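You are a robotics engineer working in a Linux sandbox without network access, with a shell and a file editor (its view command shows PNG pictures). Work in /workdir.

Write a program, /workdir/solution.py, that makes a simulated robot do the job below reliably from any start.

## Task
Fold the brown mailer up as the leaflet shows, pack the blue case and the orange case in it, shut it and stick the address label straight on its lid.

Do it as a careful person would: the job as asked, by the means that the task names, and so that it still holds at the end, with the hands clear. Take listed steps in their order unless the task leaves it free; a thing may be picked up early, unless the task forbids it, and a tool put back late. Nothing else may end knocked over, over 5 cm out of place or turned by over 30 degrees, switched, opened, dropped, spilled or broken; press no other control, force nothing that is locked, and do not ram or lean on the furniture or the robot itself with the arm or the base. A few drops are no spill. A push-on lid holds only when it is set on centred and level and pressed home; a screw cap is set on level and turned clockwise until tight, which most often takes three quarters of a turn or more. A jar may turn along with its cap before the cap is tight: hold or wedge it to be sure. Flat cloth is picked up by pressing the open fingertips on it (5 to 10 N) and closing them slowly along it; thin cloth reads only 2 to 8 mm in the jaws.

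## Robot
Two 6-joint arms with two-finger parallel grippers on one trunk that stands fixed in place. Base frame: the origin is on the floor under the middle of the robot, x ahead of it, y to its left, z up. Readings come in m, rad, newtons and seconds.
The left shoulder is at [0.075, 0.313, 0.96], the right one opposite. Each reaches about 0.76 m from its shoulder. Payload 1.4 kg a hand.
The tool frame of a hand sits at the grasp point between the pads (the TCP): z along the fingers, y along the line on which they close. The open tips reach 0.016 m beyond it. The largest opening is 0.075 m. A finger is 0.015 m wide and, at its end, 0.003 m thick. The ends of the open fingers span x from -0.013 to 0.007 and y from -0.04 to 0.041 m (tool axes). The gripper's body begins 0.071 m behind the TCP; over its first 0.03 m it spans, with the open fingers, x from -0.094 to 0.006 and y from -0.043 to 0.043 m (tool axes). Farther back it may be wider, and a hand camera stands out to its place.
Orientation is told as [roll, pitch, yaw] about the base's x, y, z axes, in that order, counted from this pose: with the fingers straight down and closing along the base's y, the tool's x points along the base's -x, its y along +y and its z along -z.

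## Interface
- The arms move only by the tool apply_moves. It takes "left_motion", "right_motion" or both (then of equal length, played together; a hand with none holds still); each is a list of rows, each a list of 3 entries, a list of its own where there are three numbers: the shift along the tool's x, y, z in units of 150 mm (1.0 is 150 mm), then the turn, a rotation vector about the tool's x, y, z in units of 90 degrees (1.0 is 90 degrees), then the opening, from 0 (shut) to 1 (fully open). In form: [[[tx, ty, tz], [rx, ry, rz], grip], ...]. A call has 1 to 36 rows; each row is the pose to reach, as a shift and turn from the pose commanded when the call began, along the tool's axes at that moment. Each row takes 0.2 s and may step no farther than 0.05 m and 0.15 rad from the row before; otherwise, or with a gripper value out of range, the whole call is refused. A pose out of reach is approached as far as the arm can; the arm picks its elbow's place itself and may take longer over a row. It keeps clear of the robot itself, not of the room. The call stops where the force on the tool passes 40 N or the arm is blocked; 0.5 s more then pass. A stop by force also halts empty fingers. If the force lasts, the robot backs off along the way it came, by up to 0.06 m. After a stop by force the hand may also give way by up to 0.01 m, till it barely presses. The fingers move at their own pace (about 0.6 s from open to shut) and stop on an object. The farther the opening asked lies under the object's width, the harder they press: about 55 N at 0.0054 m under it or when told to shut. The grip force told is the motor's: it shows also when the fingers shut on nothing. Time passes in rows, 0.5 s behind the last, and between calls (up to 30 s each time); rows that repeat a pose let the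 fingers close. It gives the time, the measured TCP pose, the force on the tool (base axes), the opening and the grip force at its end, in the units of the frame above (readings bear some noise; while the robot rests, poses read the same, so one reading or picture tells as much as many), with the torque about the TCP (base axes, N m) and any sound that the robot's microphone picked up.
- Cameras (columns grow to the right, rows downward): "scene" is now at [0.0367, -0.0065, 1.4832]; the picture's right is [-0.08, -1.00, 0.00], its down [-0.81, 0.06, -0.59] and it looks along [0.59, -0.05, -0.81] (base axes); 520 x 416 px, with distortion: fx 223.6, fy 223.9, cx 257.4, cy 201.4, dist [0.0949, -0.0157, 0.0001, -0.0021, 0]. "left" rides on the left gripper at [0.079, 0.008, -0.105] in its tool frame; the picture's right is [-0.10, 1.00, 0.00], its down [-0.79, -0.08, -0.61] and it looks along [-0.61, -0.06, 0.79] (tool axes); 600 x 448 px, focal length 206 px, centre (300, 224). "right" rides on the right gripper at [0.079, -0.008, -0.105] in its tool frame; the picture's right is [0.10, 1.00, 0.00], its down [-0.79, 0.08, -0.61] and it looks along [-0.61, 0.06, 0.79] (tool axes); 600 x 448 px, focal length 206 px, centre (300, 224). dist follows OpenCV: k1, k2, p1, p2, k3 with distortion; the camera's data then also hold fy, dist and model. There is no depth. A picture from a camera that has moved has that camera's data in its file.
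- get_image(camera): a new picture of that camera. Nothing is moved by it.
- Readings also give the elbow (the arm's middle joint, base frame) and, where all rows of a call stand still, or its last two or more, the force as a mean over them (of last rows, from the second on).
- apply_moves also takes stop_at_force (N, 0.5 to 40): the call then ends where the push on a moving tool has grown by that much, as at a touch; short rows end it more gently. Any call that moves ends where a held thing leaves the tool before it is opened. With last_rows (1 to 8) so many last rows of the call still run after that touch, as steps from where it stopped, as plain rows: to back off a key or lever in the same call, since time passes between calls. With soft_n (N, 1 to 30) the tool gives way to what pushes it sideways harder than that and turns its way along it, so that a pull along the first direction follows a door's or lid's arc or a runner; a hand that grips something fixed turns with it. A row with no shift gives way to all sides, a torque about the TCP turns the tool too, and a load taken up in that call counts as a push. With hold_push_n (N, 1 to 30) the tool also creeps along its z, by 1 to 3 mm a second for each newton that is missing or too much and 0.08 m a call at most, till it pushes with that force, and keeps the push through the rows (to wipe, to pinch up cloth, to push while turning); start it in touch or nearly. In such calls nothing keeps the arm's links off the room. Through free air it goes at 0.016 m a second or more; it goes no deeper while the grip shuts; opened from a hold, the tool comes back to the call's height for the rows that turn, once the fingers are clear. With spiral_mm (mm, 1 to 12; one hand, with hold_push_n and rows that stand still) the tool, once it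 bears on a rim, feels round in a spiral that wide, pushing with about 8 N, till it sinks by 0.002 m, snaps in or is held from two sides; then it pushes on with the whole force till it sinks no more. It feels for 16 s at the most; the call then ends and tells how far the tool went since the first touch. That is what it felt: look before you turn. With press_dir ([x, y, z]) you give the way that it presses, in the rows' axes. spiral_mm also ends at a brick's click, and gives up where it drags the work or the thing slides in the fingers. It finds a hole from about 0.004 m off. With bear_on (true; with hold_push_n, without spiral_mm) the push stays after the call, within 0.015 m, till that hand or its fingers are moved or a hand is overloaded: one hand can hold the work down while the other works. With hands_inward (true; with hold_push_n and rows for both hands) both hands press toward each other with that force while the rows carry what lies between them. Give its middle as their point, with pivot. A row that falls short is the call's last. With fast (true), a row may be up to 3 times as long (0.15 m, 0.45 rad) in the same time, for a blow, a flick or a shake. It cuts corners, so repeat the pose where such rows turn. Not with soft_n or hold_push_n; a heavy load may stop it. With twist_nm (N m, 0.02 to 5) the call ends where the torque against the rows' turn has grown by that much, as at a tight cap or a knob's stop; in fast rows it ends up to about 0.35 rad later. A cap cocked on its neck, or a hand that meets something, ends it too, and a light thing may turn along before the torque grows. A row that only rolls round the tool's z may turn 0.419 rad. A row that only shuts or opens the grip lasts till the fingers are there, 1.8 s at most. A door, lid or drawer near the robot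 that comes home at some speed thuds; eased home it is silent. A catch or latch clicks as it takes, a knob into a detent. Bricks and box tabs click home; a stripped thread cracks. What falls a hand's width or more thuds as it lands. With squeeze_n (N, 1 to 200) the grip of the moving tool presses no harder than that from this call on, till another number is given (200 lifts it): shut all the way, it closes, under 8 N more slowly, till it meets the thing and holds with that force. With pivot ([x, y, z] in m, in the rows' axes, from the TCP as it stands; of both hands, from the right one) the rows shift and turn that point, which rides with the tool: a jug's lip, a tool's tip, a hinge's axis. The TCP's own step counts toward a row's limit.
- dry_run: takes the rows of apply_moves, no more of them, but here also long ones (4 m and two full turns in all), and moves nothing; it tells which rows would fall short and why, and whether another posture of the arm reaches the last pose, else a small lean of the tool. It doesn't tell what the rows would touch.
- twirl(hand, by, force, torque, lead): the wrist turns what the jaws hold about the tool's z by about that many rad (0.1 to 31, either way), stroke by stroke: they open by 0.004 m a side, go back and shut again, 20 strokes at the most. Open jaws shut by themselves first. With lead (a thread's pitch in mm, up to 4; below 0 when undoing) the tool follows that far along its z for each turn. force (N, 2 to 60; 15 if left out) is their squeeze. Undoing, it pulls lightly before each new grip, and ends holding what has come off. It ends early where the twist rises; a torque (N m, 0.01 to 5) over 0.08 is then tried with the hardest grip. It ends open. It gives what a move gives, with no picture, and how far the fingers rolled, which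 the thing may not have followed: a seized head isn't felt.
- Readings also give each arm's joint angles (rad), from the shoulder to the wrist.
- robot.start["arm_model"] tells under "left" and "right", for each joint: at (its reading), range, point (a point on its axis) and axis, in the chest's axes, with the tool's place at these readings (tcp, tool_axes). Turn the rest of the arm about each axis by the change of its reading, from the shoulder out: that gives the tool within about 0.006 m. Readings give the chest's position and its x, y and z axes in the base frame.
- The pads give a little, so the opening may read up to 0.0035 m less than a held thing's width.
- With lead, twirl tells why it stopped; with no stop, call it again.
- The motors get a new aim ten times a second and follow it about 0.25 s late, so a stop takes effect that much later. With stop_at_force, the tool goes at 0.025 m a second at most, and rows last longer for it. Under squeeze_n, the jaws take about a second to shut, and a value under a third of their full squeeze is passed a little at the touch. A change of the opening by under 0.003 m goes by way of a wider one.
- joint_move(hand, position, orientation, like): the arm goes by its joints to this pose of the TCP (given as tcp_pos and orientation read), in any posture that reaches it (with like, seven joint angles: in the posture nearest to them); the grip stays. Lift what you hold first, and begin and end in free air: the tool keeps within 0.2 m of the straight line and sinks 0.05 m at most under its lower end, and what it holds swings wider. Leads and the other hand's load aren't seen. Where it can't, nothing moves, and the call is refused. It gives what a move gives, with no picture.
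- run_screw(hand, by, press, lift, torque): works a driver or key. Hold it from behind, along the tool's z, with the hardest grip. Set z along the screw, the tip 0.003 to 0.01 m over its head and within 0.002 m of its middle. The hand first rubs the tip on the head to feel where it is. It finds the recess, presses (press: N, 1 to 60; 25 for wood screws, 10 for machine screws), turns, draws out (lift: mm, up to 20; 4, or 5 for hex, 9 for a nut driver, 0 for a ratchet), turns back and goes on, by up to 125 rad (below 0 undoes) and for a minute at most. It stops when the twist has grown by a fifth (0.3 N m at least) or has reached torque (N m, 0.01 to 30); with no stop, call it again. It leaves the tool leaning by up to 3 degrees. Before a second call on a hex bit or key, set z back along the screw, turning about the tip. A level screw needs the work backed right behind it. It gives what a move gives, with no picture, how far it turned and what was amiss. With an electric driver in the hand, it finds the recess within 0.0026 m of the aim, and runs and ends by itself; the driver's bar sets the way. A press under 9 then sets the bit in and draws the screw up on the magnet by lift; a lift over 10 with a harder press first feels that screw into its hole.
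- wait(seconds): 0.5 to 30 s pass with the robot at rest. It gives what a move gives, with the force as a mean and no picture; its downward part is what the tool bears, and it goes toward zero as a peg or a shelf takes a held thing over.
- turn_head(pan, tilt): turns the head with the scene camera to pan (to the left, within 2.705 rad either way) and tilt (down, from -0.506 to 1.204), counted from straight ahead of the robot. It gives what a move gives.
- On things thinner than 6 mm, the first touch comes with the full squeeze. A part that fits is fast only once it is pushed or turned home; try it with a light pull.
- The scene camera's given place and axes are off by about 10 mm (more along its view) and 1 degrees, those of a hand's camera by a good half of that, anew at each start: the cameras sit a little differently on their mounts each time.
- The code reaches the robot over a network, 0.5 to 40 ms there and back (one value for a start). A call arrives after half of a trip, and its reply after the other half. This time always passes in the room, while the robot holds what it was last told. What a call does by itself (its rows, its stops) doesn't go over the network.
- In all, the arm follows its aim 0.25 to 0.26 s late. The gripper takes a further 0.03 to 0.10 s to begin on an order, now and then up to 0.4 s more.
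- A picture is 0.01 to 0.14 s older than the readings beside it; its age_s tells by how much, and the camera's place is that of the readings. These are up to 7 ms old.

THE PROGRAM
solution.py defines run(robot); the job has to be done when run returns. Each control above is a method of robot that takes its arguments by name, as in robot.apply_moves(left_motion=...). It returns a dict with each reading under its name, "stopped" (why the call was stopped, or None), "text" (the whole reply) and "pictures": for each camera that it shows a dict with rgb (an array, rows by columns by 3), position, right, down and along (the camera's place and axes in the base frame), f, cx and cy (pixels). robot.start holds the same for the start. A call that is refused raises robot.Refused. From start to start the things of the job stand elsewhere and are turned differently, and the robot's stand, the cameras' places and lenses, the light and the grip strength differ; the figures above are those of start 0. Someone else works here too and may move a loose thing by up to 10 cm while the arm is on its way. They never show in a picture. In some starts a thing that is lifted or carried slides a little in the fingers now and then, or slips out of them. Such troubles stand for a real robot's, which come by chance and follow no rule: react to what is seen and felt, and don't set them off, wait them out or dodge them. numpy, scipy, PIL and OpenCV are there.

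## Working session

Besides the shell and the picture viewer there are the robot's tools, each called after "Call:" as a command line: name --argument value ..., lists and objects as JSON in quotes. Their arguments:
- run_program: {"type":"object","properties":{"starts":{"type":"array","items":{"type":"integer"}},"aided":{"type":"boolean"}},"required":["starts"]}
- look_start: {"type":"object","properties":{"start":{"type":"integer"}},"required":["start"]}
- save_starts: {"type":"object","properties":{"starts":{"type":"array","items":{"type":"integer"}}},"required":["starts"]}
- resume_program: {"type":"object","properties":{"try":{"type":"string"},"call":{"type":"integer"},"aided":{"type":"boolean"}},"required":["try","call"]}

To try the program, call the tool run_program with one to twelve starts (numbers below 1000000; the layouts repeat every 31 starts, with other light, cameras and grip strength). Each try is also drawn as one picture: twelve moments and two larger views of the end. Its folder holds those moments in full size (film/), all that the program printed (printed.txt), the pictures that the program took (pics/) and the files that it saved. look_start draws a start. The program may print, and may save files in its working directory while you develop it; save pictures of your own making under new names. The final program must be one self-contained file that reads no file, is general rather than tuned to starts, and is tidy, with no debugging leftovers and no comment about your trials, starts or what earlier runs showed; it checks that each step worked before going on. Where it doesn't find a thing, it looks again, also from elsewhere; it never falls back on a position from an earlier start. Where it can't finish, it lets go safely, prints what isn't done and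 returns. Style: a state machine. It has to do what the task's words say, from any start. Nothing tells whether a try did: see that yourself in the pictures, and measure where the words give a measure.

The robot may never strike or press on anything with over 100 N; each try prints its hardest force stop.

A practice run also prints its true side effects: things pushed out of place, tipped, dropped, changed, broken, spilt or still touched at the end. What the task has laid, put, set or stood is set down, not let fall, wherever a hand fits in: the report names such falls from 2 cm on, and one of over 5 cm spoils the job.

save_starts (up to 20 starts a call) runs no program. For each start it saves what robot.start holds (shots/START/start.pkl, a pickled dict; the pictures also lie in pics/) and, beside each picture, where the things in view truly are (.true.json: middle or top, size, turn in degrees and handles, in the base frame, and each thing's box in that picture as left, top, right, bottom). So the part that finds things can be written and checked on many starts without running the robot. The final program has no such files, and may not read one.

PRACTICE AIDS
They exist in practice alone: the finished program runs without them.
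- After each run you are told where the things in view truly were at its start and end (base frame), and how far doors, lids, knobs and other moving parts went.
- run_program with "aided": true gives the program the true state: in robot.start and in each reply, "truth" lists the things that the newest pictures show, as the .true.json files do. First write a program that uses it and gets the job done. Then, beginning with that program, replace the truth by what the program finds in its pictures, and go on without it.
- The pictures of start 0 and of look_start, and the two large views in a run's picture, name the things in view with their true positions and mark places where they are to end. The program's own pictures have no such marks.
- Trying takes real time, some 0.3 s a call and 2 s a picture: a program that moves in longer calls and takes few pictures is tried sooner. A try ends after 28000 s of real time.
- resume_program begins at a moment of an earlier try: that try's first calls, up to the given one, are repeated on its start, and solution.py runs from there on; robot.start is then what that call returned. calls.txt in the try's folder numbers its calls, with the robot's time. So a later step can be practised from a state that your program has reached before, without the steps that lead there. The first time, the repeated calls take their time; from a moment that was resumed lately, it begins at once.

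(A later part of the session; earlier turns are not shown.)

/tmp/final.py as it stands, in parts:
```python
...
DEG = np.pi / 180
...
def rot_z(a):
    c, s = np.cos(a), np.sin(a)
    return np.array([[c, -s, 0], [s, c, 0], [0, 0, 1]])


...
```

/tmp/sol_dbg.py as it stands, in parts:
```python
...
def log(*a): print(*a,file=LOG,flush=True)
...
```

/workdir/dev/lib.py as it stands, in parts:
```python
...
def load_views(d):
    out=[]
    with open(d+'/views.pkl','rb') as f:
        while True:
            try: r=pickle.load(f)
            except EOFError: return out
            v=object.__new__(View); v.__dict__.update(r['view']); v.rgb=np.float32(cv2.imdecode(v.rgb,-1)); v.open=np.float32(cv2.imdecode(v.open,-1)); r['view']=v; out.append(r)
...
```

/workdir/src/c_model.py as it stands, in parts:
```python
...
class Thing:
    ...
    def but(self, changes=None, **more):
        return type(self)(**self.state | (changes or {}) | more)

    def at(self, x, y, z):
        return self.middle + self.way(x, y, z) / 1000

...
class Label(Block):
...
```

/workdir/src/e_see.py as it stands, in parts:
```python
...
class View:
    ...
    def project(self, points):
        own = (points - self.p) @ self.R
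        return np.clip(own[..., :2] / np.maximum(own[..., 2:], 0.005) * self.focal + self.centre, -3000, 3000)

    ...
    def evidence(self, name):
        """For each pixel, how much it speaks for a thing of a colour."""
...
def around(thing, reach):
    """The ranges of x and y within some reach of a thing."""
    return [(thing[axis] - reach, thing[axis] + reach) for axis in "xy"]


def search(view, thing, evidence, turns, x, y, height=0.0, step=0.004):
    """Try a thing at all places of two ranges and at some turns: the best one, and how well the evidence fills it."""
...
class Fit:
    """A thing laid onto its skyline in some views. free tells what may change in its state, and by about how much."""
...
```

```bash
cd /workdir; sed -n 1,653p src/j_job.py
```

```text
# ---------------------------------------------------------------- the job, as a state machine

# For each state that sorts things out after a failure, the states that it serves.
REVIEWS = {
    "look_round": (),
    "review_blank": ("clear_cases", "slide_blank", "pinch_side", "take_front"),
    "review_front": ("raise_floor", "crease_back", "stand_front"),
    "review_side": ("fold_ears", "lift_side", "roll_side", "seat_side", "swap_hands"),
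    "review_box": ("place_box", "fetch_box", "pack", "fold_wings", "bend_flap", "tuck_lid", "press_lid", "check_lid", "open_lid"),
    "review_label": ("take_label", "stick_label", "smooth_label")}
TRIES = 4
PARTS = ("left side", "right side", "blue case", "orange case", "lid", "label")


class Job(Skills):
    """Each state is a method that does one step, checks it and names the next state."""

    def __init__(self, robot):
        super().__init__(robot)
        self.grasp = FRONT_GRASP
        self.side = "left"
        self.presses = 0
        self.done, self.visits = set(), Counter()

    def work(self, state="look_round"):
        failures = Counter()
        while state:
            dev_state(self, state)  #DEV
            self.visits[state] += 1
            try:
                state = getattr(self, state)()
            except (Trouble, self.robot.Refused) as trouble:
                dev_trouble(self, trouble)  #DEV
                failures[state, self.side] += 0.5 if isinstance(trouble, (Slipped, Moved)) else 1
                if failures[state, self.side] >= TRIES:
                    return self.give_up(trouble)
                state = next(review for review, states in REVIEWS.items() if state in (review, *states))

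    def give_up(self, trouble):
        for _ in range(2):
            with suppress(Trouble, self.robot.Refused):
                self.clear_hands()
        note("GAVE UP")  #DEV
        print("Stopped, as %s. Not done: %s." % (trouble, ", ".join(part for part in PARTS if part not in self.done)))

    # ------------------------------------------------------------ getting ready

    def look_round(self):
        self.take(self.robot.turn_head(pan=0.0, tilt=1.0))
        self.park("right", "left")
        view = self.look()
        fit = self.find_blank(view, LOOSE)
        self.mailer = fit.thing
        if self.sight_blank(view) is None:
            raise Trouble("the flat mailer isn't to be seen")
        self.survey(view)
        self.calibrate()
        for name in CASES:
            self.spot_case(name)
        self.park()
        self.survey(self.look())
        x, y, yaw = STATIONS["closing"][0]
        self.choose_label_hold([Mailer(x=x, y=y, yaw=yaw + turn) for turn in (-10, 0, 10)])
        for name in STATIONS:
            self.choose_station(name, but=CASES)
        return "clear_cases"

    def clear_cases(self):
        """Take the cases out of the room that the folding needs."""
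        self.measure()
        for name in CASES:
            self.spot_case(name)
        balls = self.work_balls()
        for name in sorted(CASES, key=lambda name: self.cases[name]["x"]):
            room = (self.cases[name].distance(balls[:, :3]) - balls[:, 3]).min()
            if room < 0.012:
                self.move_case(name, balls, room)
        self.park()
        for name in CASES:
            self.spot_case(name)
        return "slide_blank"

    def slide_blank(self):
        self.measure()
        for _ in range(9):
            if apart(self.mailer, self.stations["scoop"]) < 0.014:
                return "pinch_side"
            self.slide_stroke(self.slide_path()[1])
        raise Trouble("the blank doesn't slide to its place")

    def review_blank(self):
        self.clear_hands()
        self.mailer = Mailer(x=self.mailer["x"], y=self.mailer["y"], yaw=self.mailer["yaw"])
        return "clear_cases"

    # ------------------------------------------------------------ front and back wall

    def touch_end(self, m, tilt, grip):
        """Run a left fingertip along the table up to the end of the left side. Gives the blank as it is felt there."""
        def way(r, **more):
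            return end_way(m, 0, r, tilt, grip, **more)

        self.run("left", way(125, above=8), way(124, above=2), way(124, down=4), step=0.007, ramp=2)
        self.run("left", way(115, inward=4, down=4), step=0.007, ramp=1.5, rest=1)
        miss = m.own(self["left"].tip(finger_toward(way(0).R, -EZ))) + [FLOOR_X + 114, 0, 0]
        dev_side('touch %s' % miss)  #DEV
        x, y, z = m.at(np.clip(miss[0], -6, 6), 0, np.clip(miss[2], -4, 4))
        return m.but(x=x, y=y, z=z - TABLE)

    def scoop_side(self, m):
        """Curl the end up by a pad's friction on its edge, till it stays off the table; then slide the pad under it and pinch."""
        for tilt, lifts in ((10, (2, 10)), (14, (2, 10, 20, 31))):
            way = partial(end_way, self.touch_end(m, tilt, 0.55))
            self.run("left", way(0, 115, tilt, 0.55, inward=4), way(2, 115, tilt, 0.55, inward=4), step=0.005, ramp=1.5)
            self.run("left", *[way(lift, 114, tilt, 0.55, inward=3.5, up=0.5) for lift in lifts[1:]],
                     step=0.009, rest=len(lifts) // 2)
            dev_side('up')  #DEV
            self.run("left", way(lifts[-1] / 3, 115, tilt, 0.55, inward=1.5), way(lifts[-1] / 3, 127, tilt, 0.55), step=0.012)
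            dev_side('off')  #DEV
        self.run("left", way(0, 125, 25, 0.36, above=4), way(0, 123, 25, 0.36, down=2),
                 way(0, 114, 25, 0.36, inward=2.5, down=2), step=0.007, ramp=1.5)
        dev_side('in')  #DEV
        self.run("left", way(5, 112, 35, 0.36, inward=2.5), way(9, 106, 50, 0.36, inward=2.5),
                 way(12, 96, 62, 0.3, inward=2.5, up=0.3), step=0.007, rest=1)
        dev_side('under')  #DEV
        R = self["left"].goal.R
        finger = finger_toward(R, -EZ)
        tip = self["left"].tip(finger)
        self.move({"left": [at_tip(tip, R, 0.3, finger, m.way(1, 0, 0.5)), at_tip(tip, R, 0.04, finger, 0.5 * EZ)]})
        return self.shut("left")

    def pinch_side(self):
        """Work a finger under the end of the left side, which is limp enough for that, while the right hand holds the blank."""
        m = self.mailer
        point = m.at(40, -10, 3)
        scenes = [(m, point + EZ * 0.001, end_way(m, 0, 123, 10, 0.6))]
        R = self.best_axes("right", scenes, ("floor", "table"), m.R @ heading(-20, 62, 0, -1), (0, 15, 28, 40))
        self.go("left", end_way(m, 0, 123, 10, 0.6, above=25))
        self.go("right", at_tip(point + EZ * 0.025, R))
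        m = self.confirm()
        self.press_on(at_tip(m.at(40, -10, 3), R), "right", 14)
        for _ in range(4):
            if self.scoop_side(m):
                break
            self.run("left", end_way(m, 12, 130, 50, 0.55), end_way(m, 6, 125, 10, 0.55), step=0.02)
        else:
            raise Trouble("the left hand doesn't get under the blank")
        self.lift_off("right")
        return "take_front"

    def take_front(self):
        """Lift the blank by its left side, and hand its front wall to the right hand."""
        self.park("right")
        self.mailer = hanging(self.stations["handover"])
        start, end = self["left"].goal, lifted_way(self.mailer)
        self.run("left", start.but(EZ * 0.03), start.toward(end, 0.25).but(EZ * 0.02), end, step=0.02)
        self.wait(1)
        sway = {"x": 0.012, "y": 0.012, "yaw": 5, "roll": 5, "pitch": 5, "back": 2, "left outer": 6, "left inner": 8}
        self.go("right", front_way(self.measure(sway).but(front=4), FRONT_GRASP).back(0.055, 0.9))
        way = front_way(self.measure(sway).but(front=4), FRONT_GRASP)
        self.run("right", way.back(0.04, 0.9), way.but(grip=0.9), step=0.015)
        self.run("right", way.but(grip=0.16), rest=1)
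        if not self.shut("right"):
            raise Trouble("the right hand missed the front wall")
        self.let_go("left", 0.6, 0.05)
        return "raise_floor"

    def measure_grasp(self, free):
        """See the mailer, and with it where the right hand holds the front wall."""
        R, t = self.measure(free).frames["front"]
        (x, y, _), fingers = (self["right"].tip() - t) @ R * 1000, self["right"].pose[1][:, 2] @ R
        self.grasp = x, -FLOOR_Y - y, np.degrees(np.arctan2(-fingers[0], fingers[1]))
        note("grasp", np.array(self.grasp))  #DEV

    def hold_front(self, *steps, **options):
        """Take the front wall through (mailer, push) pairs."""
        self.run("right", *[front_way(m, self.grasp, push) for m, push in steps], **options)
        self.mailer = steps[-1][0]

    def raise_floor(self):
        """Stand the floor up about the back crease, while the left hand holds the back wall down."""
        self.hold_front((self.stations["raising"].but(plate=20, front=8, z=0.008), (0, 0)), step=0.015)
        self.mailer = self.stations["raising"].but(propped=1, pitch=-16, back=7, front=9)
        self.measure_grasp({"pitch": 4, "roll": 3, "front": 4, "back": 4})
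        m = self.stations["raising"].but(plate=20, front=8)
        point = m.at(-25, 80, 3)
        scenes = [(m.but(plate=a), point + EZ * 0.001, front_way(m.but(plate=a), self.grasp)) for a in (20, 82)]
        usual = m.R @ aim(lean(15, 126), rot_z(200 * DEG)[:, 0])
        R = self.best_axes("left", scenes, ("back", "lid", "table"), usual, (0, 15, 28, 40))
        self.go("left", at_tip(point + EZ * 0.04, R))
        self.run_both({"left": at_tip(point + EZ * 0.014, R), "right": front_way(m, self.grasp)}, step=0.012)
        self.press_on(at_tip(point, R), "left", 16)
        self.mailer = m.but(plate=22, front=5)
        self.measure_grasp({"plate": 3, "front": 4, "lid": 3})
        m = self.mailer.but(front=3, lid=0)
        for plate in (35, 60, 82):
            c, s = np.cos(plate * DEG), np.sin(plate * DEG)
            self.hold_front((m.but(plate=plate), (2 * s + plate / 20 * c, 2 * c - plate / 20 * s)), step=0.015)
        self.lift_off("left", 0.02)
        self.done.add("floor")
        self.park("left")
        return "crease_back"

    def crease_back(self):
        """Turn the blank to where the right hand can bend the back crease right over, and then to where its sides are folded."""
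        m, there = self.mailer.but(yaw=wrap(self.mailer["yaw"], 360), front=2), self.stations["creasing"]
        turning = [(spun(m, there, t).but(plate=76 + 10 * t, z=0.008), (0, 0)) for t in np.linspace(0, 1, 7)]
        self.hold_front((m.but(plate=76, z=0.005), (0, 0)), *turning)
        for plate, push in ((88, (0, -2)), (95, (1.5, -6)), (108, (1, -6)), (120, (0, -6)), (132, (-1, -5)), (143, (-1.5, -4))):
            self.hold_front((there.but(plate=plate), push), step=0.012)
        self.hold_front((there.but(plate=151), (-1.5, -4)))
        self.wait(20)
        self.done.add("back")
        self.hold_front((there.but(plate=120), (0, -3)), (there.but(plate=100, z=0.008), (0, 0)))
        m = self.stations["left"]
        self.hold_front(*[(swung_back(there, m, t), (0, 0)) for t in np.linspace(0, 1, 6)])
        return "stand_front"

    def stand_front(self):
        """Lay the floor on the table, which leaves the back wall standing, and fold the front wall up."""
        station = self.stations["left"]
        m = self.mailer.but({name: station[name] for name in ("x", "y", "z", "yaw", "roll", "pitch", "plate", "back")})
        self.hold_front((m.but(plate=36, front=4, z=0.004), (0, 0)), (m.but(plate=20, front=24), (0, -2)),
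                        (m.but(front=52), (0, -3)), (m.but(front=75), (0, -4)), (m.but(front=88), (0, -5)), step=0.015)
        self.fold(back=78, front=87)
        self.measure_grasp({"back": 8, "lid": 3, "front": 3})
        return "fold_ears"

    def review_front(self):
        """Take the front wall again if it was lost and stands off the table."""
        self.withdraw("left")
        if not self["right"].holds:
            self.withdraw("right")
            self.fold(z=0, roll=0, pitch=0, propped=0)
            stances = [{"plate": 0, "back": 0} | {fold: a} for a in (0, 25, 50, 75) for fold in ("back", "plate")]
            m = self.measure({"plate": 8, "back": 8, "front": 10}, [stances, [{"front": a} for a in (0, 30, 55)]])
            way = front_way(m, FRONT_GRASP)
            if way.tip[2] < TABLE + 0.012:
                return "review_blank"
            self.go("right", way.back(0.05, 0.5))
            self.run("right", way.but(grip=0.5), step=0.015)
            if not self.shut("right"):
                raise Trouble("the right hand missed the front wall")
            self.grasp = FRONT_GRASP
        return "stand_front" if "back" in self.done else "crease_back" if "floor" in self.done else "raise_floor"

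    # ------------------------------------------------------------ the sides

    def fold_ears(self):
        """Fold in the two ears of a side, while the other hand presses the box onto the table."""
        hand, s = self.side, -SIDE[self.side]
        self.run(OTHER[hand], self[OTHER[hand]].goal.but(push=-12 * EZ), ramp=4)
        for wall, k, spot in (("back", 1, (35, 17)), ("front", -1, (31, 27))):
            ear = "%s %s ear" % (hand, wall)
            if ear not in self.done:
                usual = aim(lean(40, 90 - 90 * s - 25 * k * s), -s * EX)
                self.overbend(hand, ear, (s * (EAR_X + spot[0]), k * (FLOOR_Y + spot[1])), 158, 40 / spot[0], usual,
                              (20, 30, 40, 50, 60), [self.mailer.but(back=92)] * (wall == "back"))
                self.done.add(ear)
        self.measure({"back": 5, "lid": 3})
        return "lift_side"

    def lift_side(self):
        """Tip the box with the other hand, so that a fingertip gets under a side that lies flat, and set it down again."""
        m, hand, other = self.mailer, self.side, OTHER[self.side]
        self.clicked = False
        self.go(hand, side_way(m, hand, 0, 0, 60, r=76, y=-20, off=0, above=20))
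        hold = self.ease(other)

        def tipped(share):
            if hand == "left":
                return hold.but(EZ * 0.04 * share)
            return turned(hold, m.at(-85, 0, 0), m.way(0, -12 * DEG * share, 0)).but(push=-3 * EZ)

        self.run(other, tipped(1), step=0.02)
        self.run(hand, side_way(m, hand, 0, 0, 60, r=36, y=-20, off=0, above=13), step=0.015)
        lifts = [side_way(m, hand, 20, 0, 60, y=-16, press=1), side_way(m, hand, 25, 0, 59, press=1.3),
                 side_way(m, hand, 30, 0, 56, press=1.3)]
        self.run_both({hand: lifts, other: [tipped(0.5), hold, hold.but(push=-14 * EZ)]}, step=0.012, ramp=5)
        self.fold(side_folds(hand, 30, 0))
        m = self.measure({"back": 4, hand + " outer": 10, hand + " inner": 8})
        if m[hand + " outer"] < 9:
            raise Trouble("the fingertip didn't get under the %s side" % hand)
        self.run(hand, side_way(m, hand, 50, 0, 42, press=1.2), step=0.012)
        if hand == "left":
            self.stand_side(rest=3)
            self.run(hand, side_way(m, hand, 60, 0, 30), side_way(m, hand, 35, 0, 50), side_way(m, hand, 35, 0, 50, r=80),
< truncated lines 290-366 >
...005
        self.run(hand, way.but(grip=0.18), step=0.005)
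        if not self.clicked:
            raise Trouble("the tab of the %s side didn't click home" % hand)
        self.done.add(hand + " side")
        return "swap_hands" if hand == "left" else "place_box"

    def swap_hands(self):
        """Hold the box by its finished side, and carry it to where the right hand has room."""
        if not self.shut("left", 50, side_grip(self.mailer, "left"), (5, 16)):
            raise Trouble("the left hand didn't get hold of the side wall")
        self.side = "right"
        if not self.parked("right"):
            self.let_go("right", 0.25, 0.07)
            self.go("right", PARK["right"].but([0.05, 0.12, 0]))
        self.fold(front=83)
        self.carry_box(self.stations["right"])
        self.measure({"back": 3, "lid": 3})
        return "fold_ears"

    def review_side(self):
        """See how far a side has got, and take hold of the box again if it was lost."""
        hand, holder = self.side, OTHER[self.side]
        self.withdraw(hand)
        if self[holder].holds:
            self.ease(holder)
        else:
            self.withdraw(holder)
        stages = [side_folds(hand, *folds) for folds in ((3, 0), (30, 0), (50, 0), (52, 60), (60, 110), (90, 180))]
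        m = self.measure({"back": 6, "lid": 3, hand + " outer": 8, hand + " inner": 12}, [stages])
        if not self[holder].holds and hand + " side" not in self.done and hand == "left":
            return "review_front"
        if not self[holder].holds or hand + " side" in self.done:
            self.take_side()
            return "swap_hands"
        if hand + " front ear" not in self.done or m[hand + " outer"] < 25:
            return "fold_ears"
        self.clicked = m[hand + " top"] + m[hand + " inner"] > 150  # it stays rolled by itself only with its tab in
        if self.clicked:
            self.go(hand, side_grip(m, hand, 0.5).back(0.075))
            self.run(hand, side_grip(m, hand, 0.5).but(EZ * 0.003), step=0.015)
            return "seat_side"
        if hand == "left" and m["back"] < 82:
            self.nudge_back()
        self.meet_side()
        return "roll_side"

    # ------------------------------------------------------------ packing and closing

    def place_box(self):
        """Carry the box to where it is packed and shut."""
        if not self.parked("right"):
            self.let_go("right", 0.4, 0.08)
            self.park("right")
        self.fold(BOXED)
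        self.choose_station("closing", but=[name for name in CASES if name + " case" in self.done])
        station = self.stations["closing"]
        self.carry_box(station.placed((0, WING_DRIFT), station.middle, station["yaw"]))
        self.let_go("left", 0.45, 0.08)
        return "pack"

    def pack(self):
        """Lay the cases side by side into the box."""
        for _ in range(6):
            self.park()
            self.measure({"back": 3, "lid": 3})
            view = self.look()
            inside = {name: self.case_in_box(name, view) for name in CASES}
            self.done -= {name + " case" for name in CASES}
            self.done |= {name + " case" for name in CASES if inside[name] is not None}
            outside = [name for name in CASES if inside[name] is None]
            if not outside:
                return "fold_wings"
            for name in outside:
                self.spot_case(name)
            name = max(outside, key=lambda name: self.case_hold(name, self.cases[name], [PACKING_LEAN])[2])
            room = self.case_hold(name, self.cases[name], [PACKING_LEAN])[2]
            if room < 0.002:
                rim = rim_points(self.mailer)
                self.move_case(name, np.c_[rim, np.full(len(rim), 0.02)], room)
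            taken = [x for x in inside.values() if x is not None]
            self.pack_case(name, -30 * np.sign(taken[0]) if taken else 30)
        raise Trouble("the cases don't stay in the box")

    def hold_flap(self, hand, x):
        """Pinch the tuck flap. The hand goes along with the lid as the pinch bends it, so that the box stays where it is."""
        def opened(m):
            way = flap_grip(m.but(flap=max(10, m["flap"])), hand, x, np.clip(flap_slope(m), 25, 60), 0.8)
            droop = np.clip(flap_slope(m) / 30 - 3, 0, 1)
            return way.but(m.way(0, -0.005, -0.008) * droop, 0.8 + 0.15 * droop)

        self.go(hand, opened(self.mailer).back(0.06))
        m = self.confirm({"back": 3, "lid": 4, "flap": 8})
        self.run(hand, opened(m), step=0.015)
        tilt = np.clip(flap_slope(m), 20, 60)
        bend = tilt - flap_slope(m)
        self.fold(lid=m["lid"] + 0.35 * bend, flap=m["flap"] + 0.65 * bend)
        if not self.shut(hand, 40, flap_grip(self.mailer, hand, x, tilt)):
            raise Trouble("the %s hand missed the tuck flap" % hand)
        if self.mailer["lid"] < 20:
            self.run(hand, flap_grip(self.mailer, hand, x, tilt, push=(0, -3)))

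    def measure_lid(self):
        """See the box with its lid standing open, and how far its wings are folded."""
        wings = [hand + " wing" for hand in HANDS]
        return self.measure({"back": 3, "lid": 4, "flap": 8} | dict.fromkeys(wings, 10),
                            [[{wing: angle} for angle in (0, 30, 60, 95)] for wing in wings])

    def fold_wings(self):
        """Fold each wing of the lid in, while the other hand steadies the lid by its tuck flap."""
        for turn, hand in enumerate(("right", "left") * 3):
            s, wing = -SIDE[hand], hand + " wing"
            enough = 91 if turn < 4 else 75
            before = self.measure_lid()
            if before[wing] < enough:
                self.hold_flap(OTHER[hand], -25 * s)
                m = self.measure({"back": 3, "lid": 5, "flap": 8})
                self.overbend(hand, wing, (s * (LID_X + 32), 160), 178, 2.2, aim(lean(60, 90 - 100 * s), -s * EX),
                              (30, 45, 60, 75), counter=self[OTHER[hand]].goal.but(push=m.way(0, -4.5, -4)))
                self.park(hand)
                self.let_go(OTHER[hand], 0.8, 0.07)
                self.fold(back=83, lid=0, flap=max(8, before["flap"]))
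                self.park()
            elif self.mailer[OTHER[hand] + " wing"] >= enough:
                self.fold(WINGS_IN)
                if self.astray():
                    return "fetch_box"
                return "tuck_lid" if self.visits["open_lid"] and self.mailer["flap"] > 35 else "bend_flap"
        raise Trouble("the lid's wings don't stay folded")

    def bend_flap(self):
        """Crease the tuck flap with the right hand."""
        self.hold_flap("right", BENDING_X)
        m = self.mailer.but(back=81)
        for lid, tilt in ((-4, 35), (-14, 55), (-18, 72), (-20, 87)):
            if tilt > flap_slope(m):
                bent = m.but(lid=lid, flap=tilt + 9 - lid)
                self.run("right", flap_grip(bent, "right", BENDING_X, tilt, push=(0.7, -2.5)), step=0.015)
        self.wait(3)
        self.run("right", flap_grip(m.but(back=83, lid=0, flap=62), "right", BENDING_X, 55), step=0.02)
        self.let_go("right", 0.8, 0.07)
        self.fold(back=83, lid=0, flap=56)
        self.park("right")
        self.measure({"back": 3, "lid": 4, "flap": 10})
        return "tuck_lid"

    def fork_flap(self):
        """Bend the tuck flap down with one of the left fingertips and bring the other one up behind the lid.
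        Gives how firm the flap has proved: its crease goes limp if the lid has to be opened again."""
        def standing(m):
            return m.but(back=83, lid=max(0, m["back"] + m["lid"] - 83), flap=56)

        bend, firmnesses = (104, (0.3, 0.55, 0.8, 1.0)) if self.visits["open_lid"] else (110, (1.0, 1.2))
        self.go("left", flap_press(standing(self.mailer), 15, 1, off=25))
        m = standing(self.confirm({"back": 3, "lid": 4, "flap": 8}))
        self.run("left", flap_press(m, 5, 1, off=4), step=0.01)
        if self.lag("left") > 0.013:
            raise Trouble("the left hand doesn't get to the tuck flap")
        for lid, flap, tilt, grip, press, down in ((5, 72, 5, 1, 0.3, 1.5), (8, 95, 0, 0.9, 1, 2)):
            way = flap_press(m.but(lid=m["lid"] + lid, flap=flap), tilt, grip, press=press, down=down)
            self.run("left", way.but(push=way.push * firmnesses[0]), step=0.01)
        way = flap_press(m.but(lid=m["lid"] + 8, flap=bend), 0, 0.65, press=1.2, down=1.9)
        for firm in firmnesses:
            self.run("left", way.but(push=way.push * firm), step=0.01)
            if self["left"].tip()[2] < way.tip[2] + 0.004:
                break
        self.mailer = m.but(back=84, lid=m["lid"] + 9, flap=bend + 2)
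        spans = [flap_span(self.mailer, 0, grip, force * firm) for grip, force in ((0.55, 2.4), (0.47, 1.8), (FORK, 1.4))]
        self.run("left", *spans, rest=1)
        _, behind, below = (self["left"].goal.tip - self["left"].tip()) @ m.R
        if behind > 0.007 and below < -0.002 or below > 0.008 or self["left"].gap > 0.037:
            self.fold(lid=m["lid"] + 5, flap=50)
            raise Trouble("the tuck flap doesn't bend")
        return firm

    def tuck_lid(self):
        """Keep the flap bent between the left fingertips and bring the lid down, till the right hand takes it over."""
        self.presses = 0
        firm = self.fork_flap()
        m, inward = self.mailer, 1.5 * firm
        for back, lid, tilt in ((87, 18, 5), (89, 27, 11), (90, 36, 18), (90, 45, 25), (90, 54, 33), (90, 63, 43), (90, 71, 52)):
            m = m.but(back=back, lid=max(lid, m["lid"]))
            self.run("left", flap_span(m, tilt, FORK, inward, firm * (1.3 - lid / 150)), step=0.01)
            if lid > 40 and self.lag("left") > 0.025:
                self.fold(back=86, lid=lid - 15, flap=80)
                raise Trouble("the lid catches on the box")
            bearing = -self["left"].exerted() @ m.frames["lid"][0][:, 1]
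            inward = np.clip(inward + 0.4 * (2.2 * firm - bearing), -1, 2.5 * firm)
        self.run("left", flap_span(m.but(lid=74, flap=92), 50, 0.48, 0, 0.5), rest=1)
        self.mailer = m.but(back=83, lid=84, flap=86)
        self.meet_lid()
        self.run("left", self["left"].goal.back(0.02), self["left"].goal.back(0.05).but(EZ * 0.02), step=0.01)
        self.park("left")
        return "press_lid"

    def meet_lid(self):
        self.go("right", lid_press(self.mailer, off=25), margin=0.005)
        self.run("right", lid_press(self.mailer, off=4), lid_press(self.mailer, press=3), step=0.008)

    def press_lid(self):
        """Press the lid home with the right hand, and draw it toward the front wall, which seats the flap."""
        if self.parked("right"):
            self.meet_lid()
        m = self.mailer.but(back=83)
        presses = [lid_press(m.but(lid=lid), press=force) for lid, force in ((90, 3), (95, 4), (98, 6))]
        self.run("right", *presses, step=0.008, rest=1)
        way = self["right"].goal
        self.run("right", way.but(m.way(0, -0.008, 0), push=m.way(0, -2.5, -7)), step=0.004, rest=2)
        self.wait(10)
        self.presses += 1
        self.lift_off("right", 0.05)
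        self.fold(SHUT)
        self.park()
        return "check_lid"

    def check_lid(self):
        """Look at the lid from the side, to see whether it has stayed down."""
        m = self.measure({"back": 3})
        view = self.peer("left", m.at(0, -10, 58), m.at(-215, -45, 125))
        stances = [{"lid": lid, "flap": flap} for lid in range(0, 61, 15) for flap in (0, 25, 55, 85)]
        stances += [{"lid": lid, "flap": 90} for lid in (75, 90)]
        seen = self.measure({"z": 0.004, "back": 2, "lid": 6, "flap": 10}, [stances], view)
        slit = slit_width(view, seen)
        gaping = max(180 - seen["back"] - seen["lid"], 1.25 * slit)
        note("gaping %.1f slit %.1f" % (gaping, slit))  #DEV
        self.mailer = m.but(back=seen["back"], lid=180 - seen["back"] - gaping, flap=seen["flap"])
        self.park("left")
        self.done.discard("lid")
        if gaping > 6 or slit > 0.7:
            return "press_lid" if gaping < 18 and self.presses < 2 else "open_lid" if gaping < 72 else "fold_wings"
        self.done.add("lid")
        self.presses = 0
        self.fold(SHUT)
        return None if "label" in self.done else "take_label"

    def open_lid(self):
        """Raise a lid that its flap doesn't hold and straighten the flap, with the left hand bearing on the box."""
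        if self.visits["open_lid"] > 2 * TRIES:
            raise Trouble("the lid doesn't stay shut")
        self.presses = 0
        rest = at_tip(self.mailer.at(-80, -30, 58), self.mailer.R @ across("left", 25, 38))
        self.go("left", rest.but(EZ * 0.02), margin=0.008)
        self.press_on(rest, "left", 9)
        m, lid = self.mailer, self.mailer["back"] + self.mailer["lid"] - 88
        if lid > 62:
            self.go("right", flap_touch(m, lid, off=30))
            self.run("right", flap_touch(m, lid, off=8), flap_touch(m, lid, press=2), step=0.006, rest=1)
            self.run("right", *[flap_touch(m, angle, press=2) for angle in np.linspace(lid, 38, 7)], step=0.006, rest=3)
            self.run("right", flap_touch(m, 38, off=30), step=0.012)
            self.fold(back=84, lid=50, flap=70)
        self.hold_flap("right", BENDING_X)
        m = self.mailer
        tilt = flap_slope(m)

        def way(lid):
            return flap_grip(m.but(back=83, lid=lid, flap=tilt + 7 - lid), "right", BENDING_X, tilt)

        self.run("right", *[way(lid) for lid in np.linspace(m["back"] + m["lid"] - 83, -14, 7)], step=0.012)
        self.wait(10)
        self.run("right", flap_grip(m.but(back=83, lid=8, flap=24), "right", BENDING_X, 25), step=0.015, rest=8)
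        self.run("right", flap_grip(m.but(back=83, lid=5, flap=48), "right", BENDING_X, 46), step=0.015)
        self.let_go("right", 0.8, 0.07)
        self.fold(back=83, lid=5, flap=50)
        self.lift_off("left", 0.02)
        self.park()
        return "check_lid"

    def astray(self):
        """Whether the box has been moved to where the hands have no room."""
        return apart(self.mailer, self.stations["closing"]) > 0.025 and self.station_room("closing", self.mailer) < 0

    def fetch_box(self):
        if self.visits["fetch_box"] > 2 * TRIES:
            raise Trouble("the box doesn't stay in its place")
        self.take_side()
        return "place_box"

    def review_box(self):
        """See where the box stands, and how far its lid has got."""
        self.clear_hands()
        if self.visits["tuck_lid"]:
            self.measure({"back": 3, "lid": 6, "flap": 12}, [[{"lid": angle} for angle in (0, 20, 40, 55, 90)]])
            return "check_lid"
        self.measure({"back": 3, "lid": 6, "flap": 12})
        return "fetch_box" if self.astray() else "pack"

    # ------------------------------------------------------------ the label
```

```bash
cd /workdir; grep -n "class Label" -A14 src/c_model.py; cat > /tmp/t93.py <<'E'
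exec(open('/workdir/dev/lib.py').read())
import re
data=[]
for d in sorted(glob.glob('/workdir/runs/12[345]_start*')):
    lines=[l for l in open(d+'/log.txt') if 'held label' in l]
    if not lines or 'n0/' in lines[-1]: continue
    line=lines[-1]
    vs=load_views(d)
    t=float(line.split()[0])
    nums=[list(map(float,re.findall(r'-?\d+',s))) for s in re.findall(r'<([^>]+)>',line)[:2]]
    L=[Label(x=n[0]/1e3,y=n[1]/1e3,z=n[2]/1e3,yaw=n[3],pitch=n[4]) for n in nums]
    r=min([r for r in vs if r['view'].size==(600,448)],key=lambda r:abs(r['t']-t))
    e=float(re.findall(r'turn (-?[\d.]+)',[l for l in open(d+'/log.txt') if 'true label' in l][-1])[0])
    ty=float(re.findall(r"'yaw': (-?[\d.]+)",line)[0])
    data.append((d[-11:],r['view'],L,ty,e))
pickle.dump([(n,v.__dict__,[dict(l.state) if hasattr(l,'state') else l.__dict__ for l in L],ty,e) for n,v,L,ty,e in data[:1]],open('/tmp/x.pkl','wb'))
res=[]
for n,v,L,ty,e in data:
    row=[]
    for free,st in (({"x": 0.003, "y": 0.003, "z": 0.003, "yaw": 4, "pitch": 4},{}),
                 ({"x": 0.003, "y": 0.003, "z": 0.003, "yaw": 4, "pitch": 4,'roll':3},{}),
                 ({"x": 0.003, "y": 0.003, "z": 0.003, "yaw": 4, "pitch": 4},{'pitch':-33}),
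                 ({"x": 0.005, "y": 0.005, "z": 0.008, "yaw": 4, "pitch": 4},{}),
                 ({"x": 0.003, "y": 0.003, "z": 0.003, "yaw": 2, "pitch": 4},{})):
        u=L[0].but(st)
        rough,_=search(v,u,v.evidence("bright"), range(-24, 25, 6), *around(u, 0.025), u['z'], 0.002)
        f=Fit(rough,[v],free,'paper'); row.append(f.thing['yaw']-ty)
    res.append(row)
    print(n,'usual %+.0f rough %+.0f'%(L[0]['yaw']-ty,rough['yaw']-ty),' '.join('%+.1f'%x for x in row),'| end',e, 'px',v.project(L[1].middle).round())
print(np.std(res,0),np.mean(res,0))
E
python3 /tmp/t93.py
```

```text
99:class Label(Block):
100-    SIZE = np.array([0.05, 0.07, 0.0004])
101-
102-
103-class Mailer(Thing):
104-    """The blank with its folds. Its x runs to its right side, its y to the lid. "plate" lifts the floor off the back wall.
105-    With "propped", its height is such that its lowest corner touches the table."""
106-
107-    def __init__(self, **state):
108-        super().__init__(**state)
109-        if self["propped"]:
110-            self.middle[2] += TABLE + CARD / 2 - min((outline @ R[2] + t[2]).min() for R, t, outline, _ in self.slabs())
111-            del self.frames
112-
113-    @cached_property
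123_start61 usual +1 rough -5 -3.3 -3.0 -2.6 -2.6 -4.4 | end 0.0 px [296. 156.]
123_start62 usual +0 rough +0 +0.1 +0.0 -0.8 +0.2 +0.0 | end 0.0 px [325. 148.]
123_start63 usual +1 rough +1 +1.2 +1.3 +0.6 +1.1 +1.1 | end -2.0 px [283.  65.]
123_start64 usual -1 rough -1 -1.3 -1.3 -1.7 -0.5 -1.2 | end -1.0 px [298. 154.]
123_start65 usual +0 rough +0 -0.0 -0.1 -1.0 +0.2 -0.0 | end 0.0 px [291. 159.]
123_start66 usual +0 rough +0 +0.2 +0.1 -0.4 +0.5 +0.1 | end 0.0 px [279.  79.]
123_start67 usual -1 rough -1 -0.5 -0.6 -1.2 -0.4 -0.7 | end -1.0 px [260.  93.]
123_start68 usual -2 rough -2 -1.0 -1.1 -1.5 -0.7 -1.4 | end 0.0 px [336. 150.]
123_start69 usual +0 rough +0 +0.5 +0.4 -0.3 +0.4 +0.3 | end 0.0 px [283.  60.]
123_start71 usual -1 rough -1 -1.5 -1.6 -1.9 -0.9 -1.3 | end 1.0 px [287.  75.]
123_start72 usual +0 rough +0 -0.4 -0.5 -3.6 +0.2 -0.2 | end 2.0 px [287. 161.]
124_start70 usual +0 rough +0 +0.5 +0.4 -0.5 +0.4 +0.3 | end -1.0 px [290. 157.]
124_start73 usual +0 rough +0 -0.6 -0.8 -1.0 -0.4 -0.3 | end 0.0 px [282.  64.]
124_start75 usual +0 rough +0 -0.0 -0.1 -0.8 -0.1 -0.0 | end 0.0 px [284.  72.]
124_start76 usual +0 rough -6 -1.4 -1.6 -2.0 -1.5 -4.9 | end -1.0 px [327. 151.]
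124_start77 usual +0 rough +0 -0.1 -0.2 -0.6 +0.1 -0.1 | end 0.0 px [292.  78.]
124_start78 usual +1 rough +1 -0.4 -0.5 -0.9 -0.1 +0.2 | end 0.0 px [260.  98.]
124_start79 usual +0 rough +0 +0.1 -0.1 -0.7 +0.1 +0.1 | end -1.0 px [298. 153.]
124_start80 usual +0 rough +0 +0.3 +0.3 -0.4 +0.3 +0.2 | end -1.0 px [285.  74.]
124_start81 usual +0 rough +0 -0.1 -0.1 -0.7 -0.0 -0.0 | end 0.0 px [328. 151.]
124_start82 usual +0 rough +0 +0.4 +0.3 -0.0 +0.7 +0.2 | end 1.0 px [286.  69.]
124_start83 usual +0 rough +0 -0.1 -0.3 -0.6 +0.2 -0.0 | end 0.0 px [291.  72.]
125_start74 usual +1 rough +1 +0.8 +0.8 -0.1 +0.8 +0.9 | end 0.0 px [334. 141.]
125_start84 usual +0 rough +0 -0.1 -0.1 -0.8 -0.0 -0.0 | end 0.0 px [326. 153.]
125_start85 usual -1 rough -1 -1.1 -1.2 -1.3 -0.6 -1.0 | end -1.0 px [301. 162.]
125_start86 usual +1 rough +1 +0.8 +0.8 -0.0 +0.7 +0.9 | end 0.0 px [286.  71.]
125_start87 usual +1 rough +1 +1.1 +1.3 +1.6 +1.5 +1.0 | end 0.0 px [284.  60.]
125_start88 usual +0 rough +0 +0.8 +0.8 -0.1 +0.7 +0.4 | end -1.0 px [324. 153.]
125_start89 usual +0 rough +0 +0.6 +0.6 +0.0 +0.5 +0.3 | end -1.0 px [286.  66.]
125_start90 usual +0 rough +0 +0.5 +0.5 -0.0 +0.4 +0.3 | end -1.0 px [296.  65.]
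125_start91 usual +0 rough +0 -0.2 -0.3 -0.7 -0.0 -0.1 | end 0.0 px [261.  94.]
125_start92 usual +0 rough +0 +0.2 +0.1 -0.3 +0.5 +0.1 | end 1.0 px [304. 148.]
125_start93 usual +0 rough +6 +5.3 +5.3 +0.4 +4.6 +5.7 | end -5.0 px [268.  49.]
125_start94 usual +0 rough +0 +0.7 +0.5 +0.1 +0.9 +0.4 | end 0.0 px [290.  72.]
[1.3 1.3 0.9 1.1 1.6] [ 0.1  0.  -0.7  0.2 -0.1]
```

```bash
cd /workdir; python3 - <<'E'
s=open('/tmp/t93.py').read()
i=s.index('res=[]')
s=s[:i]+'''
free={"x": 0.004, "y": 0.004, "z": 0.005, "yaw": 4, "pitch": 4}
def est(v,u,mode):
    ev=v.evidence("bright")
    def fitted(turns,twice):
        rough,_=search(v,u,ev,turns,*around(u,0.025),u['z'],0.002)
        f=Fit(rough,[v],free,'paper')
        return Fit(f.thing,[v],free,'paper') if twice else f
    if mode==0: return fitted(range(-24,25,6),0)
    if mode==1: return fitted(range(-24,25,6),1)
    if mode==2: return fitted(range(-24,25,2),0)
    if mode==3:
        a,b=fitted([0],1),fitted(range(-24,25,3),1)
        return b if b.count>a.count+5 else a
    if mode==4:
        a,b=fitted([0],0),fitted(range(-24,25,3),0)
        return b if b.count>a.count+5 else a
for p in (-30,-33):
  for dy in (0,4,-4,10):
    res=np.array([[est(v,L[0].but(yaw=L[0]['yaw']+dy,pitch=p),mode).thing['yaw']-ty for mode in range(5)] for n,v,L,ty,e in data])
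    print(p,dy,'mean',res.mean(0).round(1),'sd',res.std(0).round(1),'max',abs(res).max(0).round(1))
'''
open('/tmp/t93b.py','w').write(s)
E
time python3 /tmp/t93b.py
```

```text
-30 0 mean [0.1 0.2 0.  0.1 0.1] sd [1.2 0.9 1.1 0.6 0.6] max [5.1 4.2 3.1 1.6 1.4]
-30 4 mean [-0.   0.1  0.   0.7  1.4] sd [1.3 0.9 1.1 0.8 0.9] max [3.8 2.9 3.1 2.9 3.8]
-30 -4 mean [ 0.3  0.2  0.  -0.4 -1. ] sd [1.1 0.8 1.1 0.5 0.6] max [2.8 2.2 3.1 1.5 2.5]
-30 10 mean [-0.   0.1  0.   2.2  0.7] sd [1.3 0.9 1.1 2.  2. ] max [3.8 2.9 3.1 6.3 5.3]
-33 0 mean [-0.7 -0.6 -0.8 -0.6 -0.5] sd [1.  0.7 1.  0.7 0.8] max [3.4 2.2 3.3 2.2 3.4]
-33 4 mean [-1.1 -0.8 -0.8 -0.   0.8] sd [1.2 0.9 1.  0.8 0.9] max [4.7 3.2 3.3 2.3 3.4]
-33 -4 mean [-0.8 -0.7 -0.8 -1.  -1.4] sd [1.2 0.9 1.  0.6 0.9] max [3.3 2.2 3.3 2.2 3.3]
-33 10 mean [-1.1 -0.8 -0.8  1.1 -0.3] sd [1.2 0.9 1.  2.  2. ] max [4.7 3.2 3.3 6.2 4.9]
real	1m48.857s
user	1m45.871s
sys	0m1.416s
```

```bash
cd /workdir; python3 - <<'E'
s=open('/tmp/t93.py').read()
i=s.index('res=[]')
s=s[:i]+'''
def est(v,u,free,turns):
    ev=v.evidence("bright")
    t,_=search(v,u,ev,turns,*around(u,0.025),u['z'],0.002)
    out=[]
    for k in range(4):
        f=Fit(t,[v],free,'paper'); t=f.thing; out.append(t['yaw'])
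    return np.array(out)
for free in ({"x": 0.004, "y": 0.004, "z": 0.005, "yaw": 4, "pitch": 4},{"x": 0.004, "y": 0.004, "z": 0.005, "yaw": 8, "pitch": 4}):
 for p in (-30,-32):
  for dy in (0,2,-4):
    res=np.array([est(v,L[0].but(yaw=L[0]['yaw']+dy,pitch=p),free,range(-24,25,6))-ty for n,v,L,ty,e in data])
    print(free['yaw'],p,dy,'mean',res.mean(0).round(1),'sd',res.std(0).round(1),'max',abs(res).max(0).round(1))
'''
open('/tmp/t93b.py','w').write(s)
E
time python3 /tmp/t93b.py
```

```text
4 -30 0 mean [ 0.1  0.2  0.1 -0.1] sd [1.2 0.9 0.8 0.7] max [5.1 4.2 3.4 2.7]
4 -30 2 mean [ 0.3  0.2  0.1 -0.1] sd [1.1 0.8 0.7 0.6] max [2.8 2.2 1.8 1.5]
4 -30 -4 mean [ 0.3  0.2  0.1 -0.1] sd [1.1 0.8 0.7 0.6] max [2.8 2.2 1.8 1.5]
4 -32 0 mean [-0.5 -0.4 -0.4 -0.5] sd [1.  0.7 0.6 0.6] max [3.3 2.1 1.5 1.4]
4 -32 2 mean [-0.5 -0.4 -0.4 -0.5] sd [1.3 0.9 0.7 0.6] max [2.9 2.  1.7 1.6]
4 -32 -4 mean [-0.5 -0.4 -0.4 -0.5] sd [1.3 0.9 0.7 0.6] max [2.9 2.  1.7 1.6]
8 -30 0 mean [ 0.3  0.2  0.  -0.1] sd [1.  0.8 0.7 0.6] max [4.4 3.2 2.4 1.8]
8 -30 2 mean [ 0.2  0.2  0.  -0.1] sd [0.8 0.6 0.6 0.6] max [2.6 2.  1.7 1.4]
8 -30 -4 mean [ 0.2  0.2  0.  -0.1] sd [0.8 0.6 0.6 0.6] max [2.6 2.  1.7 1.4]
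8 -32 0 mean [-0.4 -0.4 -0.4 -0.5] sd [0.8 0.7 0.6 0.6] max [1.7 1.5 1.4 1.4]
8 -32 2 mean [-0.4 -0.4 -0.4 -0.5] sd [0.9 0.7 0.6 0.6] max [2.2 1.7 1.5 1.5]
8 -32 -4 mean [-0.4 -0.4 -0.4 -0.5] sd [0.9 0.7 0.6 0.6] max [2.2 1.7 1.5 1.5]
real	1m5.190s
user	0m56.767s
sys	0m1.879s
```

```bash
cd /workdir; python3 - <<'E'
s=open('/tmp/t93.py').read()
i=s.index('res=[]')
s=s[:i]+'''
def est(v,u,free,mode):
    ev=v.evidence("bright")
    t,_=search(v,u,ev,range(-24,25,6),*around(u,0.025),u['z'],0.002)
    for k in range(1 if mode==0 else 4):
        f=Fit(t,[v],free,'paper'); t=f.thing if mode==1 else t.but(yaw=f.thing['yaw'])
    return f
f0={"x": 0.003, "y": 0.003, "z": 0.003, "yaw": 4, "pitch": 4}
base=[est(v,L[0],f0,0).thing for n,v,L,ty,e in data]
for free in (f0|{'yaw':8},f0|{'yaw':8,'z':0.005,'x':0.004,'y':0.004}):
  for mode in (1,2):
    fs=[est(v,L[0],free,mode) for n,v,L,ty,e in data]
    res=np.array([[f.thing['yaw']-d[3],*(f.thing.at(0,-24,0)-b.at(0,-24,0))@rot_z(d[3]*DEG)*1e3,f.thing['pitch'],f.count,f.share] for f,d,b in zip(fs,data,base)])
    print(free['z'],mode,'mean',res.mean(0).round(1),'sd',res.std(0).round(1),'max',abs(res).max(0).round(1),res.min(0)[-2:])
'''
open('/tmp/t93b.py','w').write(s)
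E
time python3 /tmp/t93b.py
```

```text
0.003 1 mean [ -0.    0.2   0.8  -0.6 -31.7  44.5   1. ] sd [0.8 0.7 0.5 1.4 1.2 3.4 0.1] max [ 3.3  2.4  2.   3.1 33.9 48.   1. ] [33.   0.7]
0.003 2 mean [  0.2   0.1  -0.   -0.  -30.4  43.    0.9] sd [1.1 0.3 0.1 0.2 0.5 3.2 0.1] max [ 4.6  1.7  0.5  0.7 31.3 47.   1. ] [32.   0.7]
0.005 1 mean [ -0.1   0.4   1.2  -1.3 -32.2  45.3   1. ] sd [0.6 1.3 0.6 3.  0.9 2.9 0. ] max [ 1.8  4.4  2.8  7.2 33.9 48.   1. ] [34.   0.9]
0.005 2 mean [  0.3   0.3   0.1  -0.5 -30.5  43.7   1. ] sd [0.9 0.5 0.2 0.8 0.4 3.2 0.1] max [ 3.6  1.9  0.5  2.2 31.2 47.   1. ] [32.   0.7]
real	0m37.766s
user	0m36.439s
sys	0m1.380s
```

```bash
cd /workdir; grep -n "def placed" -A8 src/c_model.py; sed -n 286,370p src/j_job.py; grep -n "def flap_touch" -A12 src/g_poses.py; grep -n "def best_axes" -A32 src/*.py | cut -d- -f2- | cut -c1-150
```

```text
66:    def placed(self, own, point, yaw):
67-        """The thing turned to a yaw, with one of its own points at a point of the table."""
68-        x, y = np.array(point[:2]) - rot_z(yaw * DEG)[:2, :2] @ own / 1000
69-        return self.but(x=x, y=y, yaw=yaw)
70-
71-    def toward(self, other, t):
72-        return self.but(x=self["x"] + (other["x"] - self["x"]) * t, y=self["y"] + (other["y"] - self["y"]) * t,
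73-                        yaw=self["yaw"] + wrap(other["yaw"] - self["yaw"], 360) * t)
74-
        self.run(hand, side_way(m, hand, 50, 0, 42, press=1.2), step=0.012)
        if hand == "left":
            self.stand_side(rest=3)
            self.run(hand, side_way(m, hand, 60, 0, 30), side_way(m, hand, 35, 0, 50), side_way(m, hand, 35, 0, 50, r=80),
                     step=0.015)
            self.fold(side_folds(hand, 50, 0))
            self.nudge_back()
            self.meet_side()
        return "roll_side"

    def stand_side(self, **options):
        m, hand = self.mailer, self.side
        self.run(hand, side_way(m, hand, 70, 0, 25, press=1.3), side_way(m, hand, 90, 5, 10, press=1.5), step=0.012, **options)

    def meet_side(self):
        """Bring a fingertip to the outside of a side that stands off the table."""
        m, hand = self.mailer, self.side
        outer, rolled = m[hand + " outer"], m[hand + " top"] + m[hand + " inner"]
        if rolled > 45:
            self.go(hand, side_way(m, hand, outer, rolled, 0, r=42, off=25, grip=0.6))
            self.run(hand, side_way(m, hand, outer, rolled, 0, r=42, off=0, grip=0.6, pull=(-1, -2)), step=0.012)
            self.run(hand, roll_way(m, hand, rolled - 10, 42, 2, (-2, -2.5)), step=0.012)
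        else:
            self.go(hand, side_way(m, hand, outer - 15, 0, 50, r=80))
            self.run(hand, side_way(m, hand, outer - 15, 0, 50))
            self.run(hand, side_way(m, hand, 50, 0, 42, press=1.2), step=0.012)

    def nudge_back(self):
        """Push the back wall upright by the lid's left wing; it has sagged since it was creased."""
        m = self.mailer
        states = [m.but(back=angle) for angle in (m["back"] - 10, m["back"], 86, 100)]
        spots = [state.on("left wing", -104, 160, -6) for state in states]
        scenes = [(max(state, m, key=lambda m: m["back"]), point, None) for state, (point, _) in zip(states, spots)]
        R = self.best_axes("left", scenes, ("left wing",), m.R @ aim(lean(45, 170), -EY), (20, 30, 40, 50, 60, 72))
        ways = [at_tip(point, R, push=Q[:, 2] * force) for (point, Q), force in zip(spots, (0, 0.2, 0.5, 0.8))]
        self.go("left", ways[0])
        self.run("left", *ways[1:], step=0.015, rest=2)
        self.run("left", ways[2].back(0), ways[1].back(0), ways[1].toward(ways[0], 0.5).back(0), step=0.015)
        self.fold(back=85)

    def roll_side(self):
        """Roll the inner wall of a side over the ears and down into the box."""
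        m, hand = self.mailer, self.side
        begun = m[hand + " top"] + m[hand + " inner"]
        if begun <= 45:
            self.stand_side()
            self.run(hand, side_way(m, hand, 92, 30, 5, r=36, off=4, press=2), step=0.012)
        for rolled, r, outside, pull in ((60, 34, 4, (-2, -2)), (80, 34, 18, (-1.5, -3)), (95, 34, 16, (-1.5, -3.5)),
                                         (112, 34, 12, (-1.5, -4)), (128, 35, 2, (-1, -4)), (150, 39, 2, (0, -2)),
                                         (162, 44, 2, (0, -1))):
            if begun <= 45:
                self.run(hand, roll_way(m, hand, rolled, r, outside, pull), step=0.012)
            elif rolled > begun - 10:
                self.run(hand, roll_way(m, hand, rolled, max(r, 42), 2, pull), step=0.012)
        self.fold(side_done(hand))
        return "seat_side"

    def seat_side(self):
        """Squeeze a rolled side lightly and stroke it downward, till the tab of its inner wall clicks into the floor."""
        hand = self.side
        way = side_grip(self.mailer, hand).but(EZ * 0.003)
        for squeeze, lift in ((20, 0), (35, 0.002), (50, 0.004)):
            self.run(hand, way.but(EZ * lift), rest=6, squeeze_n=squeeze, step=0.005)
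            width = self[hand].gap
            note('grip', self.reply[hand + '_grip_force'])  #DEV
            if width < 0.0105:
                break
            self.run(hand, way.but(EZ * lift, width / OPENING + 0.12), rest=1)
        if not 0.005 < width < 0.014 or self.lag(hand) > 0.025:
            raise Trouble("the %s side didn't roll over" % hand)
        for _ in range(7):
            light = way.but(EZ * 0.004, width / OPENING)
            self.run(hand, way.but(grip=0.18), way.but(EZ * 0.007, 0.18), light, rest=3, squeeze_n=200)
            before = self[hand].tip()[2]
            self.move({hand: [light.but(push=-14 * EZ), light.but(-EZ * 0.014, push=-14 * EZ)]}, ramp=4, step=0.003, rest=2)
            slid = before - self[hand].tip()[2] > 0.007
            self.run(hand, light.but(-EZ * 0.011), ramp=8)
            self.run(hand, way.but(-EZ * 0.007, 0.18), rest=1)
            if self.clicked and slid:
                break
            width += -0.0003 if slid else 0.0005
        self.run(hand, way.but(grip=0.18), step=0.005)
        if not self.clicked:
            raise Trouble("the tab of the %s side didn't click home" % hand)
        self.done.add(hand + " side")
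139:def flap_touch(m, lid, off=0, press=0):
140-    """The right hand's closed fingertips on the tucked flap, where the notch of the front wall bares it."""
141-    point, Q = m.but(back=88, lid=lid, flap=92).on("flap", 0, FLAP_Y + 8, -off)
142-    return at_tip(point, m.R @ across("right", 60, 40), push=Q[:, 2] * press)
143-
144-
145-def lid_press(m, off=0, press=0):
146-    """The right hand's closed fingertips on the lid."""
147-    point, Q = m.on("lid", 45, LID_Y + 75, -off)
148-    return at_tip(point, m.R @ across("right", 0, 40), push=Q[:, 2] * press)
149-
150-
151-def label_way(thing, hold, point, grip, rise=25, down=0):
src/i_skills.py:36:    def best_axes(self, hand, scenes, touching, usual, tilts, drawback=lambda R: 0):
37-        """Axes for a closed hand whose tip is to follow some points: (mailer, point, way of the other hand) for each moment."""
38-        spaces = [self.space(hand, m, other) for m, _, other in scenes]
39-
40-        def rooms(R):
41-            ways = [at_tip(point, R) for _, point, _ in scenes]
42-            for way, (m, _, _) in zip(ways, scenes):
43-                yield min(0.2 * self[hand].joint_margin(way), clearing(way, m, touching[0]) + 0.008)
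44-            for space, way in zip(spaces, ways):
45-                gaps = space.gaps(way)
46-                yield min(gap + 0.014 * (name in touching) for name, gap in gaps.items())
47-                yield 0.25 * min(gaps[name] for name in space.blocks)
48-
49-        R, room = best_of([(0.003 * np.linalg.norm(R - usual) + drawback(R), R) for _, R in leanings(tilts)], rooms, 0.012)
50-        note("axes", hand, touching[0], "room %.0f off %.0f" % (room * 1000, np.linalg.norm(rotvec(usual.T @ R)) / DEG))  #DEV
51-        if room < -0.004:
52-            raise Trouble("the %s hand has no room at the %s" % (hand, touching[0]))
53-        return R
54-
55-    def press_on(self, way, hand, force):
56-        """Come down on a waypoint gently from just above it, and bear on it."""
57-        self.run(hand, way.but(EZ * 0.01), way.but(EZ * 0.004), way, way.but(push=-2 * EZ), way.but(push=-force * EZ),
58-                 step=0.008, ramp=3)
59-        excess = np.linalg.norm(self[hand].force) - 26
60-        note("press", force, self[hand].force)  #DEV
61-        if excess > 0:
62-            self.run(hand, way.but(push=-max(force - excess, 0.6 * force) * EZ))
63-
64-    def ease(self, hand):
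65-        """Take the push off a hand; gives its waypoint."""
66-        way = self[hand].goal.but(push=(0, 0, 0))
67-        self.run(hand, way, ramp=5)
68-        return way
```

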